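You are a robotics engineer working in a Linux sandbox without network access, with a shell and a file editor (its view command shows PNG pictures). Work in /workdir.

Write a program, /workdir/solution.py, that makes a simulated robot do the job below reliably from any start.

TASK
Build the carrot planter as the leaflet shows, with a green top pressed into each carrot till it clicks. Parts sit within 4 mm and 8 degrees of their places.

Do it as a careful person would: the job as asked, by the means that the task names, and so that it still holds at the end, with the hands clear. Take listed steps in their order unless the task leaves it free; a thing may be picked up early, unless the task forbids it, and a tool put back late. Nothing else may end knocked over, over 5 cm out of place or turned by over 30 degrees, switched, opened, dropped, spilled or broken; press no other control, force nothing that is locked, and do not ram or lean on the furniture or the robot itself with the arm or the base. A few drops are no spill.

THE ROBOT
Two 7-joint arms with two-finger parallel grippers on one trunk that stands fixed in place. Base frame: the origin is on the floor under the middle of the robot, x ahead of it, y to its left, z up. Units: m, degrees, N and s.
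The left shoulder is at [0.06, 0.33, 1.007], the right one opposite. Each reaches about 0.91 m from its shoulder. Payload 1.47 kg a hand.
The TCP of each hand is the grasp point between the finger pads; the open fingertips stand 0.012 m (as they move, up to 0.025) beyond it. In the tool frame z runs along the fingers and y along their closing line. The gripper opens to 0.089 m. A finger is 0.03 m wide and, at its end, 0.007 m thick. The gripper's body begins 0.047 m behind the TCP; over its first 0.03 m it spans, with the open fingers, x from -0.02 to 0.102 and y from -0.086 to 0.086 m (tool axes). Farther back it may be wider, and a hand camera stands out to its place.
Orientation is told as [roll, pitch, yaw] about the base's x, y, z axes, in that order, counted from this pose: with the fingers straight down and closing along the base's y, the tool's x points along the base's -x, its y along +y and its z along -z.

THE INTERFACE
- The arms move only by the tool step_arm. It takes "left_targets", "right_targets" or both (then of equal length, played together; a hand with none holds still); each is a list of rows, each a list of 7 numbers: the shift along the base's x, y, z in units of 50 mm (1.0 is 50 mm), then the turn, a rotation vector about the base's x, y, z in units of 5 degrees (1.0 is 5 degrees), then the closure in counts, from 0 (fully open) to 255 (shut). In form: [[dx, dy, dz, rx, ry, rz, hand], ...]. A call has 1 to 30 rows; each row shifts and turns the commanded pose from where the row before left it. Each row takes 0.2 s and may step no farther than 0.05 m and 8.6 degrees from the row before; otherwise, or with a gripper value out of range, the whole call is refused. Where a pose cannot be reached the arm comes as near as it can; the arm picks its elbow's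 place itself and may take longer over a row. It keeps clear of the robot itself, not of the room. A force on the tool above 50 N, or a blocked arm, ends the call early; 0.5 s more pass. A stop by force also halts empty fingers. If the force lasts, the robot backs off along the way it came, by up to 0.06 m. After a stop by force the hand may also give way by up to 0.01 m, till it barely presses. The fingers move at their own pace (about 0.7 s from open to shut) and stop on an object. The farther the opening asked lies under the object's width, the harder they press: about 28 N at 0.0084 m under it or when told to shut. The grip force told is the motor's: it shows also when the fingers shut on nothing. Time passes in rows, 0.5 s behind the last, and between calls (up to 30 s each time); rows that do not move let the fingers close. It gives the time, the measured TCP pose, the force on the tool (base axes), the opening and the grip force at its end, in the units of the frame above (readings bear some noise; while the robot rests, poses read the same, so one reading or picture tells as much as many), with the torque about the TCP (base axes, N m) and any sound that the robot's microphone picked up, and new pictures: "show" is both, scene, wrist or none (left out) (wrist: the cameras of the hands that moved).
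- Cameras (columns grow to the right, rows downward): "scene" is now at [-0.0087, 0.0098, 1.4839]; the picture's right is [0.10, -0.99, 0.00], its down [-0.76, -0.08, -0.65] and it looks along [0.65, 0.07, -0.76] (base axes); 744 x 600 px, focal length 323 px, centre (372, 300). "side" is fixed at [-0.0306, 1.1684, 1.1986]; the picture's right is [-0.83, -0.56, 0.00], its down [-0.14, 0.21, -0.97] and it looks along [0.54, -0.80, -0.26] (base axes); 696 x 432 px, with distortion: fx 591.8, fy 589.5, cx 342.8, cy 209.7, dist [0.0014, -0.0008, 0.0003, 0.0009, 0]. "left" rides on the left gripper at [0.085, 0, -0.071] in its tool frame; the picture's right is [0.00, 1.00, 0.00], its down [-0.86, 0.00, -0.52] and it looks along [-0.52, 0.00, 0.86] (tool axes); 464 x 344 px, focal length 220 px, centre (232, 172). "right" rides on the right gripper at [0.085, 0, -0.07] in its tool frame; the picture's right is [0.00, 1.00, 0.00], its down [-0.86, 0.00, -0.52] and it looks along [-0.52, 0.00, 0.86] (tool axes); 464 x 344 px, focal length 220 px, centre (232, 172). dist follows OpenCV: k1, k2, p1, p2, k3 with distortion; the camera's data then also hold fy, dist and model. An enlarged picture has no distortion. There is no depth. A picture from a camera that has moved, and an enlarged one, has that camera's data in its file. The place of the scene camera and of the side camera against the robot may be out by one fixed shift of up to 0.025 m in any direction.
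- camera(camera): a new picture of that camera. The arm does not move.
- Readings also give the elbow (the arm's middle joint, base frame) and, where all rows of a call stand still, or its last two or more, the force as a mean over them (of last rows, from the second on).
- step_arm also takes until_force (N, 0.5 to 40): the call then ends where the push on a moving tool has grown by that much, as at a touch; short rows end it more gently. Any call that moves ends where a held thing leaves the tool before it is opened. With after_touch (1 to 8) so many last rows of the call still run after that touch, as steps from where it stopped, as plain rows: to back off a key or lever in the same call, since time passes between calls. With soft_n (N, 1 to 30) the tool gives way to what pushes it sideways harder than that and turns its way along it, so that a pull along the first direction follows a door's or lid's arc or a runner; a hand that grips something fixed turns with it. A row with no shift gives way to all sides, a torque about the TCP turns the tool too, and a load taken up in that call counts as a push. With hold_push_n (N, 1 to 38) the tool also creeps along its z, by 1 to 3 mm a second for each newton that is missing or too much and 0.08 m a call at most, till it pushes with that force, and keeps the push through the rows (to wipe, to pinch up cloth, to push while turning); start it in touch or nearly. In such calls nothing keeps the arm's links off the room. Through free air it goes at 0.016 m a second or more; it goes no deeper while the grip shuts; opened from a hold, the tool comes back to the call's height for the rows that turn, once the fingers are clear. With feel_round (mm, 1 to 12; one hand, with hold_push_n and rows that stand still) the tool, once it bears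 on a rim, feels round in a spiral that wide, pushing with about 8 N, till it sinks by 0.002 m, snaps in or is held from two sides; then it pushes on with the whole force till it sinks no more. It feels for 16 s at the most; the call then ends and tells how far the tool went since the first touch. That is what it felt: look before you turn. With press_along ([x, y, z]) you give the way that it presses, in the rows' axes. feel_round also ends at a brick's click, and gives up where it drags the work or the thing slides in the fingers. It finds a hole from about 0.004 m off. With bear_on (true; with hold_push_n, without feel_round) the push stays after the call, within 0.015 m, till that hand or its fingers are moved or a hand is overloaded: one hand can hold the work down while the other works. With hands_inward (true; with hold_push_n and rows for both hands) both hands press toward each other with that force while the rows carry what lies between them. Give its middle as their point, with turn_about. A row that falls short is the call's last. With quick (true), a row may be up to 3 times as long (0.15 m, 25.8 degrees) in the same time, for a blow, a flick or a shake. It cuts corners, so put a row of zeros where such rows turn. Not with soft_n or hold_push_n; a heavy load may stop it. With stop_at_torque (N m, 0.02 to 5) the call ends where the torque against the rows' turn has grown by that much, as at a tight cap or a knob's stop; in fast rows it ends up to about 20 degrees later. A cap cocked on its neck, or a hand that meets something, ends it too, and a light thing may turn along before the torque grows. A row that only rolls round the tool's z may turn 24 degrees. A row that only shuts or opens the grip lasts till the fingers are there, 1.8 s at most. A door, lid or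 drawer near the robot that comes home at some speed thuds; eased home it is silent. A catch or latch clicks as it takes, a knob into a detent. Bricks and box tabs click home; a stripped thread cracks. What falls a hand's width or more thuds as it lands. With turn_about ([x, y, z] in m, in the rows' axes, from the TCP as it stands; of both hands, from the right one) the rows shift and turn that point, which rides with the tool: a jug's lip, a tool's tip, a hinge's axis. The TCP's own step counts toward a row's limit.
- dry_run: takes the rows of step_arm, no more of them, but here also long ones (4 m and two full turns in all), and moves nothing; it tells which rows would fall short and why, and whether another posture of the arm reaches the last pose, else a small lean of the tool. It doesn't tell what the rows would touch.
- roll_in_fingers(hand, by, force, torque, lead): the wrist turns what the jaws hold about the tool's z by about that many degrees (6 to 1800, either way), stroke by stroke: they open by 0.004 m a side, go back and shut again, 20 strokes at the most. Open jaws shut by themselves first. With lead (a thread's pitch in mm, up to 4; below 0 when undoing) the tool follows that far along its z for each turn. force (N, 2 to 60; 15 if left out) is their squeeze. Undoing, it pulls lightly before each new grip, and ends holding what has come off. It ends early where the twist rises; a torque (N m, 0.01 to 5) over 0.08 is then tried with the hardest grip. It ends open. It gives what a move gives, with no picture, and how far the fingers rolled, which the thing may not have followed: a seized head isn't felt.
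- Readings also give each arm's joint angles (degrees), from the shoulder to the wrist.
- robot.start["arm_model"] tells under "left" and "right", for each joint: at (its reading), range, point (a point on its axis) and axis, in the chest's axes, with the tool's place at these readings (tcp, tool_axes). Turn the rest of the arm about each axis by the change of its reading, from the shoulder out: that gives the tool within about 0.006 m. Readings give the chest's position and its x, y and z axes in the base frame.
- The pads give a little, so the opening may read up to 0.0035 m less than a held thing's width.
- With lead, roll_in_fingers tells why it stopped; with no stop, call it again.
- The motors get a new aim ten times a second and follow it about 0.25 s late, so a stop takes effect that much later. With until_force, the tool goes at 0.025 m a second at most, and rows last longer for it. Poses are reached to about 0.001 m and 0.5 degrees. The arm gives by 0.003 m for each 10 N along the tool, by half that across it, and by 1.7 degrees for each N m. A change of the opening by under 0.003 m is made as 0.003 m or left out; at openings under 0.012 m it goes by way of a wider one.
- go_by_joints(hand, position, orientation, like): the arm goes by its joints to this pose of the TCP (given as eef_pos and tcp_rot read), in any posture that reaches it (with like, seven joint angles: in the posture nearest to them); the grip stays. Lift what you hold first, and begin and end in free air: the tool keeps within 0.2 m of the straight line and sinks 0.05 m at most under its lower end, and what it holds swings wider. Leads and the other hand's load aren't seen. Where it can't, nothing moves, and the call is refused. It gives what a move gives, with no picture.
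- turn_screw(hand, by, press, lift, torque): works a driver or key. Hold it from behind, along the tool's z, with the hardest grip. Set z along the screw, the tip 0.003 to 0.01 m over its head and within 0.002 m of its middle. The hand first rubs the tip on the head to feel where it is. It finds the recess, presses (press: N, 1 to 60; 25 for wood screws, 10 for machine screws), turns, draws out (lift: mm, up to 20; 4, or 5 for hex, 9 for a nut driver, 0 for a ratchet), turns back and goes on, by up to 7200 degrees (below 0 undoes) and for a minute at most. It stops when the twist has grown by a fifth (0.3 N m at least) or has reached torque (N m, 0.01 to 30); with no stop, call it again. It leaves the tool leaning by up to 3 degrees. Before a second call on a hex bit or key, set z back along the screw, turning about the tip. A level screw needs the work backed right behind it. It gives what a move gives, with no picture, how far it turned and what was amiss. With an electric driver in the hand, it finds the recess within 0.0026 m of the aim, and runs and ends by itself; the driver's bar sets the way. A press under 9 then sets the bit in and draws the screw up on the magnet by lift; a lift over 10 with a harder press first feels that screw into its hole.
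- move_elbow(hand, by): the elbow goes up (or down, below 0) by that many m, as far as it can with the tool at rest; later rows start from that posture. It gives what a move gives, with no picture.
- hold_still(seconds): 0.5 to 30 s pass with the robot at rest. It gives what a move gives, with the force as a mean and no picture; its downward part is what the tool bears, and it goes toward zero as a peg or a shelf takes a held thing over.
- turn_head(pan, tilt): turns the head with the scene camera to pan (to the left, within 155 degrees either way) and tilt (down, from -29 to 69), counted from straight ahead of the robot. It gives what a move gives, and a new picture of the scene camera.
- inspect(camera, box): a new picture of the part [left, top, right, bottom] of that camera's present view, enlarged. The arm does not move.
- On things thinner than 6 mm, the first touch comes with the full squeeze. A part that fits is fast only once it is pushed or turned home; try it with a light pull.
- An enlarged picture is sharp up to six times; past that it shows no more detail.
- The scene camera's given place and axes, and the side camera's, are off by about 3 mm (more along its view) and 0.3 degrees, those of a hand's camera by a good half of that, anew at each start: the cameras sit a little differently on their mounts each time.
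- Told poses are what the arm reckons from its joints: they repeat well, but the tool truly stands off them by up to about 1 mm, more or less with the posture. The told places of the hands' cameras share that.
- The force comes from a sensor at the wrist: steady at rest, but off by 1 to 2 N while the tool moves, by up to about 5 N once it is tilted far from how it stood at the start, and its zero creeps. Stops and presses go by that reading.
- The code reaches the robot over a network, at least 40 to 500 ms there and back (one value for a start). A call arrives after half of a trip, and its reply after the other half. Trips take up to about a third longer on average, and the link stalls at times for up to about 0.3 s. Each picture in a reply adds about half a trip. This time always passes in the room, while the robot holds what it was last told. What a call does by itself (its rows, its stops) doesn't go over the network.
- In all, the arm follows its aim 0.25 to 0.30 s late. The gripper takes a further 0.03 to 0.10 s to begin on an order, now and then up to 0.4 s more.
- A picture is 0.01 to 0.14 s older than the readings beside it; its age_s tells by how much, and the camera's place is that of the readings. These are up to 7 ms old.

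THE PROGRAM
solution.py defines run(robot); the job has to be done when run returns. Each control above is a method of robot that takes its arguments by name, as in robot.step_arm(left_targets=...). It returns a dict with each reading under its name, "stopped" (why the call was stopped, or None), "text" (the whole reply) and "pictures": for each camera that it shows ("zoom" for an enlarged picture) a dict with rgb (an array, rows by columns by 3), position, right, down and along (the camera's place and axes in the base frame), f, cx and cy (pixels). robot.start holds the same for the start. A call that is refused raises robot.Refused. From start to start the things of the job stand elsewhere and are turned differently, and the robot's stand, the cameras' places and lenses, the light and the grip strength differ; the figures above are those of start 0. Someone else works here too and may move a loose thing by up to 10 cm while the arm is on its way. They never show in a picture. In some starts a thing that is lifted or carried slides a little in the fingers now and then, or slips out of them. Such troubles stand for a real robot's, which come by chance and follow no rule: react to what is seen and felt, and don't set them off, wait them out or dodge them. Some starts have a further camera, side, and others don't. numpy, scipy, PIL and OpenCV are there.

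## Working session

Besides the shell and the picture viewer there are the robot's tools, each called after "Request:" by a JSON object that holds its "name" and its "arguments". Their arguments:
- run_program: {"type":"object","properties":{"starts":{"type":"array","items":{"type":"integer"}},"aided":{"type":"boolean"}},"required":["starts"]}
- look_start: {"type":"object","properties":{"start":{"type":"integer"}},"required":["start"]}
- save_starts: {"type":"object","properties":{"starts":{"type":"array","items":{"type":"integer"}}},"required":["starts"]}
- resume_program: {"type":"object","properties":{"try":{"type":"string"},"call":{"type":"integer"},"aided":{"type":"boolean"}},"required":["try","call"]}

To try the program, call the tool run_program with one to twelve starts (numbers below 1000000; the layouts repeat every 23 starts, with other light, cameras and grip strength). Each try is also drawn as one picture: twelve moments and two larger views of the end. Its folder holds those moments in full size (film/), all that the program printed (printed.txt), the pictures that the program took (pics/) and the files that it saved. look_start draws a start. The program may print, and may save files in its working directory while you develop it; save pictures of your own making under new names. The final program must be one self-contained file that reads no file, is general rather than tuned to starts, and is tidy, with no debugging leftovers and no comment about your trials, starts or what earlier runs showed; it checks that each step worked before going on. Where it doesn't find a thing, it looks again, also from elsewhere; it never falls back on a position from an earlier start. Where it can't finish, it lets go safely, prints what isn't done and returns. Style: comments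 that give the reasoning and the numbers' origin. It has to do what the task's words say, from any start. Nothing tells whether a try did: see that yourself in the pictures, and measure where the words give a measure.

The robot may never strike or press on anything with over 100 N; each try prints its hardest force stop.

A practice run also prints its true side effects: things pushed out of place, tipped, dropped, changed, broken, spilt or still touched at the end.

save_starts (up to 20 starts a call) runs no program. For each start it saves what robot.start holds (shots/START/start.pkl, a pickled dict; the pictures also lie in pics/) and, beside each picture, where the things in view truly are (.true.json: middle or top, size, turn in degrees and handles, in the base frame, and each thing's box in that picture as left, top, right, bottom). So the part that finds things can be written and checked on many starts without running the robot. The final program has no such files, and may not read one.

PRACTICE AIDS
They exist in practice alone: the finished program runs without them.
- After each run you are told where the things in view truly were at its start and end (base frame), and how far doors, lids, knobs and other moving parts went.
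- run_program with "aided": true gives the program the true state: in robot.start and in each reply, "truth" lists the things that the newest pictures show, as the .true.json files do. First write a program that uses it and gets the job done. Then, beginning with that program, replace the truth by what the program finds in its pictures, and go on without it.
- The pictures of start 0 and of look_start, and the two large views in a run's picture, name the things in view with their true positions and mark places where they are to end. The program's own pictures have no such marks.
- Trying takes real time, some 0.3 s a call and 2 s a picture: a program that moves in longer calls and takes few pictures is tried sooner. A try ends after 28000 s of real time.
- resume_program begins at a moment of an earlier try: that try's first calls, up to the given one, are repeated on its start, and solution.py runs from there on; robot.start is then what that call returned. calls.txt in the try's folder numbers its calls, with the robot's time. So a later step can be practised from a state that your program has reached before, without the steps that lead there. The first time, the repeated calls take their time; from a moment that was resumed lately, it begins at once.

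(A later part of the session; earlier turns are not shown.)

Request:
{"name": "resume_program", "arguments": {"try": "029_start53", "call": 722, "aided": true}}

```text
start 53: the program crashed; ended at 1262 s after 55 calls; force stops 1, the hardest at 50 N; side effects: none; picture: runs/030_start53/film.png
truly, at the start (base frame, m): long side panel middle [0.536, 0.027, 0.775], turned -90.0 degrees; short end panel middle [0.497, 0.277, 0.775], turned -90.0 degrees; long side panel middle [0.49, 0.027, 0.775], turned -90.0 degrees; short end panel middle [0.497, 0.357, 0.775], turned -90.0 degrees; soil board middle [0.426, 0.027, 0.764], turned -90.0 degrees; wooden carrot middle [0.691, 0.461, 0.752], turned 67.0 degrees; wooden carrot middle [0.541, 0.331, 0.76], turned 18.0 degrees; wooden carrot middle [0.801, 0.311, 0.752], turned -51.0 degrees; wooden carrot middle [0.408, 0.26, 0.76], turned -12.0 degrees; wooden carrot middle [0.529, 0.452, 0.757], turned -10.0 degrees; garden sign middle [0.673, -0.263, 0.811], turned -90.0 degrees; carrot top middle [0.624, -0.215, 0.754], turned -154.0 degrees; carrot top middle [0.63, -0.261, 0.754], turned 51.0 degrees; carrot top middle [0.75, -0.266, 0.746], turned 105.0 degrees; carrot top middle [0.709, -0.324, 0.754], turned -4.0 degrees; carrot top middle [0.481, -0.265, 0.754], turned 180.0 degrees
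truly, at the end (base frame, m): long side panel middle [0.654, 0.047, 0.791], turned -90.0 degrees; short end panel middle [0.627, 0.17, 0.791], turned 0.0 degrees; long side panel middle [0.601, 0.046, 0.791], turned -90.0 degrees; short end panel middle [0.628, -0.076, 0.791], turned -180.0 degrees; soil board middle [0.628, 0.048, 0.822], turned 90.0 degrees; wooden carrot middle [0.628, 0.047, 0.806], turned 113.0 degrees; wooden carrot middle [0.627, 0.131, 0.806], turned -13.0 degrees; wooden carrot middle [0.627, 0.089, 0.806], turned -121.0 degrees; wooden carrot middle [0.628, -0.037, 0.806], turned -19.0 degrees; wooden carrot middle [0.628, 0.006, 0.806], turned 4.0 degrees; garden sign middle [0.597, -0.473, 0.745], turned -15.0 degrees; carrot top middle [0.628, 0.047, 0.876], turned 90.0 degrees; carrot top middle [0.627, 0.089, 0.876], turned 90.0 degrees; carrot top middle [0.735, -0.066, 0.746], turned 160.0 degrees; carrot top middle [0.628, -0.037, 0.876], turned 90.0 degrees; carrot top middle [0.628, 0.006, 0.876], turned 90.0 degrees
  [32] stock side panel [-92.   0.  27.] [-28.  15.  44.]
  [32] stock side panel [-138.    0.   27.] False
  [32] stock end panel [-130.  250.   27.] False
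  [32] stock end panel [-130.  330.   27.] False
  [32] stock soil board [-202.    0.   16.] False
  [32] stock sign [  45. -290.   64.] [ -32. -500.   -3.]
  [32] stock carrot False False
  [32] stock carrot False False
  [32] stock carrot False False
  [32] stock carrot False False
  [32] stock carrot False False
  [32] stock top False False
  [32] stock top False False
  [32] stock top False False
  [32] press right 0.99 0.0
  [37] push 8.0 [ 0.6  0.1 -0. ] [-0.5 -0.6  3. ]
  [38] push 8.0 [ 0.6 -0.  -0.1] [-0.7 -0.8  7. ]
  [39] push 8.0 [ 0.8  0.1 -0.2] [-1.1 -0.9  9.4]
  [40] push 8.0 [ 1.2  0.3 -0.3] [-1.7 -1.2 13. ]
  [41] push 8.0 [ 1.1 -0.  -0.3] [-1.8 -1.1 15.3]
  [42] push 8.0 [ 0.9  0.1 -0.4] [-2.2 -1.4 19. ]
  [43] push 8.0 [ 0.9  0.3 -0.4] [-2.4 -1.8 21.1]
  [44] push 8.0 [ 0.5 -0.  -0.4] [-2.2 -1.5 23.3]
  [45] push 8.0 [ 0.5  0.3 -0.6] [-2.8 -1.5 26.8]
  [46] push 8.0 [-0.1  1.  -1.2] [-2.3 -0.6 28.2]
  [47] push 8.0 [-0.3  1.5 -2.4] [-2.7 -0.6 29.9]
  [48] push 8.0 [-0.2  1.8 -2.5] [-2.8 -1.  32.3]
  [49] push 8.0 [-0.8  1.7 -2.7] [-2.7 -0.8 35.9]
  [50] push 8.0 [-1.3  1.7 -2.5] [-2.5 -1.1 38.7]
  [51] push 8.0 [-1.2  1.7 -2.6] [-3.4 -1.  42.2]
Traceback (most recent call last):
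  File "solution.py", line 2141, in run
    build(rig)
    ~~~~~^^^^^
  File "solution.py", line 2102, in build
    press(rig, top)
    ~~~~~^^^^^^^^^^
  File "solution.py", line 2039, in press
    confirm(rig, top, look_at(rig, CAMERAS, apply(top.place, TOP.points)), top.place)
                      ~~~~~~~^^^^^^^^^^^^^^^^^^^^^^^^^^^^^^^^^^^^^^^^^^^^
  File "solution.py", line 1339, in look_at
    if rig.outlook(camera).shows(points, KIT.solids).mean() > 0.15]
       ~~~~~~~~~~~^^^^^^^^
  File "solution.py", line 1235, in outlook
    view = self.view(camera, self.lenses[camera])
                             ~~~~~~~~~~~^^^^^^^^
KeyError: 'left'
```

```bash
cd /workdir && cat build.sh && cat final.sh && cat dev/d2.py && cat dev/drv_common.py && wc -l src/* && tail -30 solution.py
```

```text
#!/bin/sh
# build.sh [driver]: joins src/*.py into dev/sol.py, and into solution.py (with a test driver if given)
cd /workdir; cat src/*.py > dev/sol.py
if [ "$1" = "-" ]; then exit; fi
cat dev/sol.py "$@" > solution.py
#!/bin/sh
# the final program: src without the development lines
cd /workdir; cat src/*.py | grep -vE '^ *(say|note|snapshot|stocked|announce)\(|# dev$' > ${1:-solution.py}
def AFTER(rig): pass
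UNSURE = True
LIMIT = 1600
RESUME = ("029_start53", 722)

_stock = take_stock; STOCKS = [0]
def take_stock(*a):
    STOCKS[0] += 1
    if STOCKS[0] > 9: raise RuntimeError("limit")
    _stock(*a)


# ---- development driver
import pickle, time, traceback
np.set_printoptions(precision=2, suppress=True, linewidth=200)
LOG = []; LAST = [None]
_call = Rig.call
def call(self, control, **kw):
    t = time.time()
    try: r = _call(self, control, **kw)
    except Setback as e:
        if "no way" not in str(e): print("REFUSED", len(LOG) + 1, e)
        LOG.append((control, kw, {}, 0))
        raise
    for p in (r.get("pictures") or {}).values(): LAST[0] = p
    LOG.append((control, kw, {k: v for k, v in r.items() if k != "pictures"}, time.time() - t))
    if r.get("stopped") and "as much as was asked" not in r["stopped"]: print("STOP", len(LOG), control, r["stopped"])
    known = ("t:", "left", "right", "chest", "head pan", "stops so", "stopped", "hardest")
    extra = [l for l in r["text"].split("\n") if not l.startswith(known)] if "left_eef_pos" in r else []
    if extra: print("   TEXT", len(LOG), extra)
    return r
Rig.call = call
VIEWS = []
_photo = Rig.photograph
def photograph(self, camera, *a, **k):
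    v = _photo(self, camera, *a, **k)
    v.number = len(LOG)
    VIEWS.append(dict(n=len(LOG), camera=camera, T=v.T, picture=dict(LAST[0], rgb=cv2.imencode(".jpg", np.asarray(LAST[0]["rgb"], np.uint8)[..., ::-1], [cv2.IMWRITE_JPEG_QUALITY, 96, cv2.IMWRITE_JPEG_SAMPLING_FACTOR, cv2.IMWRITE_JPEG_SAMPLING_FACTOR_444])[1].tobytes()), robot_solids=v.cover, balance=self.calibration.balance(camera), base=self.calibration.base.copy(), mounts=dict(self.calibration.mounts),
                      parts=[(p.kind.name, p.T) for p in self.parts], tools={h: self.tool(h) for h in HANDS}))
    return v
Rig.photograph = photograph
def save():
    pickle.dump((LOG, VIEWS), open("log.pkl", "wb"))
    pickle.dump(STATES, open("states.pkl", "wb"))
    print("calls", len(LOG), "real in calls", round(sum(l[3] for l in LOG)), "cpu", round(time.process_time()))
RIG = [None]
NAMES = {'carrot top': TOP, 'long side panel': SIDE_PANEL, 'short end panel': END_PANEL, 'soil board': SOIL, 'garden sign': SIGN, 'wooden carrot': CARROT}
def say(*a): print(f"  [{len(LOG)}]", *[round(float(x), 2) if isinstance(x, float) else x for x in a])
def true_of(kind, T):
    best = None
    for l in LOG[::-1][:3]:
        th = l[2].get("truth") or []
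        for t in (th["things"] if isinstance(th, dict) else th):
            if NAMES.get(t["name"]) is kind:
                d = apply(T, kind.middle) - apply(RIG[0].calibration.base, 1000 * np.array(t["centre"]))
                if best is None or np.linalg.norm(d) < np.linalg.norm(best[0]): best = d, t.get("tilt")
    return best if best and np.linalg.norm(best[0]) < 40 else ""
def note(what, part, T, share):
    say(what, part.kind.name, T[:3, 3].round(1), f"tilt {angle(T[:3, 2], EZ):.1f} share {share:.2f} moved", (T[:3, 3] - part.T[:3, 3]).round(1), Rotation.from_matrix(T[:3, :3] @ part.T[:3, :3].T).as_rotvec(degrees=True).round(1), "err", *true_of(part.kind, T))
def desc(m):
    if isinstance(m, Shove): return f"SHOVE {m.part.kind.name} {m.part.middle.round()} by {m.stroke.round()} t{angle(m.start[:3,2],-EZ):.0f} turn {difference(m.goal,m.part.T)[1]:.0f} c{m.cost:.0f}"
    pk = m.part.T @ m.turn @ m.grasp; pt = m.goal @ m.grasp; pad = apply(inv(m.grasp), m.pinch.spot)
    return "ASIDE " * (m.place is None) + f"{m.part.kind.name} {m.part.middle.round()} {m.hand[0]} w{m.pinch.width:.0f} d{fingertip(m.pinch.width)-pad[2]:.1f} o{pad[0]:.0f} tilt {angle(pk[:3,2],-EZ):.0f}>{angle(pt[:3,2],-EZ):.0f} az{np.degrees(np.arctan2(pt[1,2],pt[0,2])):.0f} slide {m.slide:.0f} cost {m.cost:.1f}"
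STATES = {}
KINDS = {k.name: k for k in NAMES.values()}
def snapshot(rig):
    import copy
    STATES[len(LOG)] = copy.deepcopy(dict(cal=vars(rig.calibration), parts=[dict(vars(p), kind=p.kind.name, tries=[]) for p in rig.parts], room=rig.room, aims=rig.aims, closure=rig.closure,
        held={h: (rig.parts.index(p), s) for h, (p, s) in rig.held.items()}))
    STATES["lenses"] = rig.lenses
    if len(LOG) > LIMIT and not rig.held: raise RuntimeError("limit")
def restore(robot, run, n):
    S = pickle.load(open(f"/workdir/runs/{run}/states.pkl", "rb")); s = S[n]
    parts = []
    for d in s["parts"]:
        parts.append(Part(KINDS[d["kind"]], None)); vars(parts[-1]).update(dict(d, kind=KINDS[d["kind"]], tries=[]))
    for p in parts:
        if p.place is not None: p.place = min(PLACES[p.kind], key=lambda T: difference(T, p.place)[0])
    robot.start["pictures"] = S["lenses"]
    if "left_eef_pos" not in robot.start: robot.start.update({k: v for k, v in robot.hold_still(seconds=0.5).items() if k != "pictures"}); n += 1
    rig = RIG[0] = Rig(robot, parts)
    vars(rig.calibration).update(s["cal"]); rig.aims, rig.closure = s["aims"], s["closure"]
    rig.room = s["room"] if "room" in s else np.concatenate([ROOM, placed(pickle.load(open("/workdir/dev/leaflets.pkl", "rb"))[2], LEAFLET)])
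    rig.held = {h: (parts[i], seat) for h, (i, seat) in s["held"].items()}
    LOG.extend([("old", {}, {}, 0)] * n)
    return rig
def stocked(part, found):
    if found is None or part.T is not None and difference(found, part.T)[0] > 4: say("stock", part.kind.name, part.T is not None and part.middle.round(), found is not None and apply(found, part.kind.middle).round())
def announce(rig, move): print(len(LOG), desc(move), rig.readings["t"])
_aim = Rig.aim_camera
def aim_camera(self, *a):
    ok = _aim(self, *a)
    if not ok: say("observer", False)
    return ok
Rig.aim_camera = aim_camera
   159 src/10_geometry.py
   141 src/20_arm.py
   233 src/30_models.py
   415 src/40_vision.py
   341 src/50_rig.py
   100 src/55_find.py
   411 src/60_plan.py
   347 src/70_job.py
  2147 total
        parts.append(Part(KINDS[d["kind"]], None)); vars(parts[-1]).update(dict(d, kind=KINDS[d["kind"]], tries=[]))
    for p in parts:
        if p.place is not None: p.place = min(PLACES[p.kind], key=lambda T: difference(T, p.place)[0])
    robot.start["pictures"] = S["lenses"]
    if "left_eef_pos" not in robot.start: robot.start.update({k: v for k, v in robot.hold_still(seconds=0.5).items() if k != "pictures"}); n += 1
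    rig = RIG[0] = Rig(robot, parts)
    vars(rig.calibration).update(s["cal"]); rig.aims, rig.closure = s["aims"], s["closure"]
    rig.room = s["room"] if "room" in s else np.concatenate([ROOM, placed(pickle.load(open("/workdir/dev/leaflets.pkl", "rb"))[2], LEAFLET)])
    rig.held = {h: (parts[i], seat) for h, (i, seat) in s["held"].items()}
    LOG.extend([("old", {}, {}, 0)] * n)
    return rig
def stocked(part, found):
    if found is None or part.T is not None and difference(found, part.T)[0] > 4: say("stock", part.kind.name, part.T is not None and part.middle.round(), found is not None and apply(found, part.kind.middle).round())
def announce(rig, move): print(len(LOG), desc(move), rig.readings["t"])
_aim = Rig.aim_camera
def aim_camera(self, *a):
    ok = _aim(self, *a)
    if not ok: say("observer", False)
    return ok
Rig.aim_camera = aim_camera
def AFTER(rig): pass
UNSURE = True
LIMIT = 1600
RESUME = ("029_start53", 722)

_stock = take_stock; STOCKS = [0]
def take_stock(*a):
    STOCKS[0] += 1
    if STOCKS[0] > 9: raise RuntimeError("limit")
    _stock(*a)
```

```bash
cd /workdir && cat src/10_geometry.py src/20_arm.py
```

```text
"""Builds the carrot planter in the leaflet's order: side panels, end panels, soil board, carrots, tops, sign.

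The mat, the planter's base and the racks are fixed to each other and to the table, so the program first
finds this "kit" in its pictures and from then on works in the kit's frame: origin on the mat under the
middle of the base, x away from the robot, y to the left, z up. Lengths are in millimetres and angles in
degrees, except in the calls to the robot and in the small corrections of the pose fits (radians).
"""
import dataclasses
import functools
import itertools

import cv2
import numpy as np
from scipy.cluster.vq import kmeans2
from scipy.sparse.csgraph import dijkstra
from scipy.spatial import ConvexHull
from scipy.spatial.distance import cdist
from scipy.spatial.transform import Rotation

# ----------------------------------------------------------------------------------------------------------
# Poses and solids
# ----------------------------------------------------------------------------------------------------------

EX, EY, EZ = np.eye(3)
RANDOM = np.random.default_rng(0)


def unit(v):
    v = np.asarray(v, float)
    return v / np.maximum(np.linalg.norm(v, axis=-1, keepdims=True), 1e-12)


def rot(axis, degrees):
    return Rotation.from_rotvec(unit(axis) * np.radians(degrees)[..., None]).as_matrix()


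def axes(z, x):
    """The rotation with this z axis and with its x axis as near to x as can be."""
    z = unit(z)
    y = unit(np.cross(z, x))
    return np.column_stack([np.cross(y, z), y, z])


def pose(p=(0, 0, 0), R=np.eye(3)):
    """A 4 by 4 pose, or a stack of them."""
    T = np.zeros(np.broadcast_shapes(np.shape(p)[:-1], R.shape[:-2]) + (4, 4))
    T[..., :3, :3], T[..., :3, 3], T[..., 3, 3] = R, p, 1
    return T


def inv(T):
    return np.linalg.inv(T)


def apply(T, points):
    """The points moved by a pose, or by each of a stack of poses."""
    return np.asarray(points, float) @ T[..., :3, :3].swapaxes(-1, -2) + (T[..., None, :3, 3] if T.ndim > 2 else T[:3, 3])


def raised(T, height):
    return pose(height * EZ) @ T


def nudge(step):
    """The pose change made of a shift and a rotation vector (radians)."""
    return pose(step[:3], Rotation.from_rotvec(step[3:]).as_matrix())


def difference(A, B):
    """Distance and angle between two poses."""
    cos = (np.trace(A[:3, :3].T @ B[:3, :3]) - 1) / 2
    return np.linalg.norm(A[:3, 3] - B[:3, 3]), np.degrees(np.arccos(np.clip(cos, -1, 1)))


def angle(a, b):
    return np.degrees(np.arccos(np.clip(np.sum(unit(a) * unit(b), -1), -1, 1)))


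def block(centre, half, radius=0.0, R=np.eye(3)):
    """A solid: a box grown by a radius, kept as its pose with a fifth column (half sizes, radius)."""
    return np.column_stack([pose(centre, R), [*half, radius]])


def box(x, y, z):
    spans = np.array([x, y, z], float)
    return block(spans.mean(1), np.ptp(spans, axis=1) / 2)


def rod(a, b, radius, half_width=0.0):
    """A capsule from a to b, widened by half_width along x."""
    along = np.subtract(b, a) + 1e-6 * EZ
    return block(np.add(a, b) / 2, (half_width, 0, np.linalg.norm(along) / 2), radius, axes(along, EX))


def placed(T, solids):
    """The solids moved by a pose, or by each of a stack of poses."""
    frames = T[..., None, :, :] @ solids[..., :4]
    return np.concatenate([frames, np.broadcast_to(solids[..., 4:], frames.shape[:-1] + (1,))], -1)


def gaps(moving, fixed, enough=20.0):
    """For each of a stack of solid sets, its least distance from the fixed solids, up to `enough`.

    Pairs that may be near are tried along their separating axes, which never overstates the distance.
    """
    stack = moving.reshape(-1, *moving.shape[-3:])
    least = np.full(len(stack), float(enough))
    centre = stack[..., :3, 3]
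    reach = np.linalg.norm(stack[..., :3, 4], axis=-1) + stack[..., 3, 4] + enough
    span = np.einsum("bij,bj->bi", np.abs(fixed[:, :3, :3]), fixed[:, :3, 4]) + fixed[:, 3:, 4]
    low, high = (centre - reach[..., None]).min((0, 1)), (centre + reach[..., None]).max((0, 1))
    for other in fixed[np.all((fixed[:, :3, 3] + span > low) & (fixed[:, :3, 3] - span < high), 1)]:
        local, size = (centre - other[:3, 3]) @ other[:3, :3], other[:3, 4]
        outside = local - np.clip(local, -size, size)
        near = np.sum(outside ** 2, -1) < (reach + other[3, 4]) ** 2
        if not near.any():
            continue
        own, offset = stack[near], local[near]
        frame, half = own[:, :3, :3].transpose(0, 2, 1) @ other[:3, :3], own[:, :3, 4]
        back = np.einsum("nij,nj->ni", frame, offset)
        normals = unit(np.concatenate([
            frame, np.broadcast_to(np.eye(3), frame.shape), outside[near][:, None],
            (back - np.clip(back, -half, half))[:, None] @ frame,
            np.cross(frame[:, :, None], np.eye(3)).reshape(-1, 9, 3)], 1) + 1e-9)
        apart = (np.abs(normals @ offset[..., None]) - np.abs(normals @ frame.transpose(0, 2, 1)) @ half[..., None])
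        apart = (apart[..., 0] - np.abs(normals) @ size).max(1) - own[:, 3, 4] - other[3, 4]
        np.minimum.at(least, np.nonzero(near)[0], apart)
    return least.reshape(moving.shape[:-3])


def depths(points, solids):
    """How deep each point lies in the solids; below zero outside them."""
    deepest = -np.inf
    for solid in solids:
        beyond = np.abs((points - solid[:3, 3]) @ solid[:3, :3]) - solid[:3, 4]
        distance = np.linalg.norm(beyond.clip(min=0), axis=-1) + beyond.max(-1).clip(max=0)
        deepest = np.maximum(deepest, solid[3, 4] - distance)
    return deepest


def first_hit(eye, rays, solids):
    """How far each ray from the eye gets before it meets a solid. Rounded solids count as square here."""
    reach = np.full(len(rays), 1e4)
    for solid in solids:
        half, offset = solid[:3, 4] + solid[3, 4] - 0.3, eye - solid[:3, 3]
        clear = offset @ offset - half @ half
        near = np.flatnonzero(-rays @ offset > np.sqrt(clear)) if clear > 0 else np.arange(len(rays))
        start, way = (offset @ solid[:3, :3])[:, None], solid[:3, :3].T @ rays[near].T + 1e-9
        a, b = (-half[:, None] - start) / way, (half[:, None] - start) / way
        enter, leave = np.minimum(a, b).max(0), np.maximum(a, b).min(0)
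        reach[near] = np.where((enter < leave) & (enter > 0), np.minimum(enter, reach[near]), reach[near])
    return reach


def hidden(points, eye, solids):
    """Which points the solids hide from the eye. Points on a solid's near side count as seen."""
    return first_hit(eye, unit(points - eye), solids) < np.linalg.norm(points - eye, axis=1)


# ----------------------------------------------------------------------------------------------------------
# The robot's arms and grippers
# ----------------------------------------------------------------------------------------------------------

HANDS = ("left", "right")
CAMERAS = ("scene",) + HANDS
OTHER = {"left": "right", "right": "left"}
FINGERS_DOWN = np.diag([-1.0, 1.0, -1.0])

# The chain of robot.start["arm_model"], turned back to all joints at zero: the axes alternate between z and
# y, and the left arm counts its z joints the other way round.
SHOULDER = {"left": np.array([60.0, 330, 1007]), "right": np.array([60.0, -330, 1007])}
MIRROR = {"left": np.array([-1.0, 1, -1, 1, -1, 1, -1]), "right": np.ones(7)}
UPPER_ARM, FOREARM, WRIST = np.array([[52.5, 0, 293], [-77.5, 0, 342.5], [-76, 0, 246.9]])
# Its joint ranges, with elbow and wrist cut short of where the arm folds onto itself.
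JOINT_LOW = np.array([-175.0, -116, -175, 23, -175, -95, -175])
JOINT_HIGH = np.array([175.0, 118, 175, 168, 175, 135, 175])
REST = np.array([0.0, -40, 0, 95, 0, 100])

# Capsules (two ends, radius) that cover the right arm's links as pictures show them, in the frames that
# link_frames gives. The left arm is its mirror image.
CAPSULES = [
    [((0, 0, 90), (0, 0, 190), 56), ((0, 10, 190), (20, 50, 245), 50), ((20, 50, 245), (52, 45, 293), 52)],
    [((0, 0, 0), (0, -50, 0), 54), ((0, -58, 0), (-77, -58, 60), 42), ((-77, -35, 75), (-77, 0, 130), 48)],
    [((0, 0, -220), (0, 0, -130), 45), ((0, -10, -130), (0, -45, -70), 44), ((0, -45, -70), (0, -52, 3), 46)],
    [((0, 0, 0), (-76, 0, -10), 46), ((-76, 0, -10), (-76, 0, 60), 44), ((0, 0, 0), (-60, 0, 40), 42)]]
LINKS = {hand: [np.array([rod(np.multiply(a, (1, side, 1)), np.multiply(b, (1, side, 1)), r) for a, b, r in link])
                for link in CAPSULES] for hand, side in (("left", -1), ("right", 1))}
# The deck, the mast with the head, and the columns that the shoulders stand on.
TRUNK = np.array([box((-400, 175), (-450, 450), (0, 745)), rod((-70, 0, 750), (-70, 0, 1480), 95)])
COLUMN = {hand: rod(at - 260 * EZ, at, 80)[None] for hand, at in SHOULDER.items()}

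CAMERA_ON_HAND = pose((85, 0, -70.5), axes((-0.515, 0, 0.857), EY))
FULL_OPENING, EMPTY = 88.8, 1.0


def spin(axis, radians):
    c, s = np.cos(radians), np.sin(radians)
    R = np.zeros(np.shape(radians) + (3, 3))
    i, j = (axis + 1) % 3, (axis + 2) % 3
    R[..., axis, axis], R[..., i, i], R[..., j, j], R[..., i, j], R[..., j, i] = 1, c, c, -s, s
    return R


def link_frames(hand, joints):
    """Poses of upper arm, forearm (two links), wrist and tool in the robot's base frame."""
    q = np.moveaxis(np.radians(joints * MIRROR[hand]), -1, 0)
    R3 = spin(2, q[0]) @ spin(1, q[1]) @ spin(2, q[2])
    R4 = R3 @ spin(1, q[3])
    R5 = R4 @ spin(2, q[4])
    R6 = R5 @ spin(1, q[5])
    elbow = SHOULDER[hand] + R3 @ UPPER_ARM
    wrist = elbow + R4 @ FOREARM
    frames = np.tile(np.eye(4), (5, *q[0].shape, 1, 1))
    frames[..., :3, :3] = R3, R4, R5, R6, R6 @ spin(2, q[6] + np.pi)
    frames[..., :3, 3] = 0 * elbow + SHOULDER[hand], elbow, wrist, wrist, wrist + R6 @ WRIST
    return frames


def postures(hand, T):
    """Joint angles that put the tool at T (base frame): one family, sampled over the last joint.

    The last joint fixes the wrist's place and so the elbow's bend; the elbow then has to swing round the
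    line from shoulder to wrist until the forearm is square to the wrist's hinge.
    """
    q7 = np.radians(np.arange(-172, 172, 0.75))
    R6 = T[:3, :3] @ spin(2, np.pi - q7)
    line = T[:3, 3] - R6 @ WRIST - SHOULDER[hand]
    length = np.linalg.norm(line, axis=1)
    foot = (UPPER_ARM @ UPPER_ARM - FOREARM @ FOREARM + length ** 2) / (2 * length)
    height = np.sqrt(np.maximum(UPPER_ARM @ UPPER_ARM - foot ** 2, 0))
    rise = np.arctan2(height, foot) + np.arctan2(UPPER_ARM[0], UPPER_ARM[2])
    fall = np.arctan2(height, length - foot) - np.arctan2(FOREARM[0], FOREARM[2])
    line = unit(line)
    along = np.sum(line * R6[:, :, 1], 1)
    across = R6[:, :, 1] - along[:, None] * line
    cos = along / np.tan(fall) / np.maximum(np.linalg.norm(across, axis=1), 1e-9)
    k = np.repeat(np.flatnonzero((height > 0) & (np.abs(cos) <= 1)), 2)
    sin = np.sqrt(1 - cos[k] ** 2) * np.resize([1, -1], len(k))
    line, across, rise, fall, R6 = line[k], unit(across[k]), rise[k, None], fall[k, None], R6[k]
    out = cos[k, None] * across + sin[:, None] * np.cross(line, across)
    a3, a5 = np.cos(rise) * line + np.sin(rise) * out, np.cos(fall) * line - np.sin(fall) * out
    a4, a6, a7 = np.cross(out, line), R6[:, :, 1], R6[:, :, 2]
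    q1 = np.arctan2(a3[:, 1], a3[:, 0])

    def turn(a, b, about):
        return np.arctan2(np.sum(np.cross(a, b) * about, 1), np.sum(a * b, 1))

    q = np.degrees(np.column_stack([q1, np.arccos(np.clip(a3[:, 2], -1, 1)), turn(spin(2, q1) @ EY, a4, a3),
                                    rise + fall, turn(a4, a6, a5), turn(a5, a7, a6), q7[k]]))
    q = np.vstack([q, q * [1, -1, 1, 1, 1, 1, 1] + [180, 0, 180, 0, 0, 0, 0]])
    q = (q * MIRROR[hand] + 180) % 360 - 180
    return q[np.all((q > JOINT_LOW + 3) & (q < JOINT_HIGH - 3), 1)]


def knuckle_swing(opening):
    """Each finger rides on 55 mm links that stand at 40.15 degrees to the tool's z when fully open."""
    return 40.15 - np.degrees(np.arcsin((opening / 2 - 8.95) / 55))


def fingertip(opening):
    """How far the fingertips stand beyond the TCP: 12 mm when open, nearly 25 mm when about shut."""
    return 55 * np.cos(np.radians(40.15 - knuckle_swing(opening))) - 30


def finger_solids(opening):
    """A 7 mm plate carries the pad; from 9 mm behind the tip a narrower rib makes the finger 14 mm thick."""
    y, z = opening / 2, fingertip(opening)
    one = np.array([box((-15.5, 15.5), (y, y + 7), (z - 40, z)), box((-9.5, 9.5), (y + 7, y + 14), (z - 42, z - 8.5))])
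    return np.concatenate([one, placed(pose(R=rot(EZ, 180)), one)])


def palm_solids(opening):
    """The rest of the hand, measured in pictures and grown by about 2 mm: linkage, housing, camera."""
    y, z = opening / 2, fingertip(opening)
    inner, outer = (0, y + 11.5, z - 45), (0, y + 26, z - 61)
    knee = np.array([0, 35, -91]) + rot(EX, knuckle_swing(opening)) @ [0, 45, 24]
    linkage = np.array([rod(inner, outer, 7, 5), rod(inner, (0, 20, -76), 7, 9),
                        rod(outer, knee, 8, 1), rod(knee, (0, 35, -91), 8, 1)])
    housing = [block((2, 0, -68), (23, 45, 15), 8), block((0, 0, -115), (22, 33, 22), 18),
               block((-46, 0, -100), (11, 17, 19), 2), rod((0, 0, -140), (0, 0, -175), 41),
               rod((0, 45, -165), (0, -45, -165), 13), rod((85, 0, -88), (38, 0, -122), 9),
               block((91, 0, -81), (12, 13, 12), 2, CAMERA_ON_HAND[:3, :3])]
    return np.concatenate([linkage, placed(pose(R=rot(EZ, 180)), linkage), housing])


def hand_solids(opening):
    return np.concatenate([finger_solids(opening), palm_solids(opening)])


def arm_solids(hand, frames):
    return np.concatenate([placed(frame, link) for frame, link in zip(frames, LINKS[hand])], -3)


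def stretch(hand, T):
    """For tool poses in the base frame, the least distance of the wrist from the shoulder (649 at full stretch)."""
    line = T[..., :3, 3] - WRIST[2] * T[..., :3, 2] - SHOULDER[hand]
    along = np.sum(line * T[..., :3, 2], -1)
    return np.hypot(along, np.sqrt(np.sum(line ** 2, -1) - along ** 2 + 1e-6) + WRIST[0])
```

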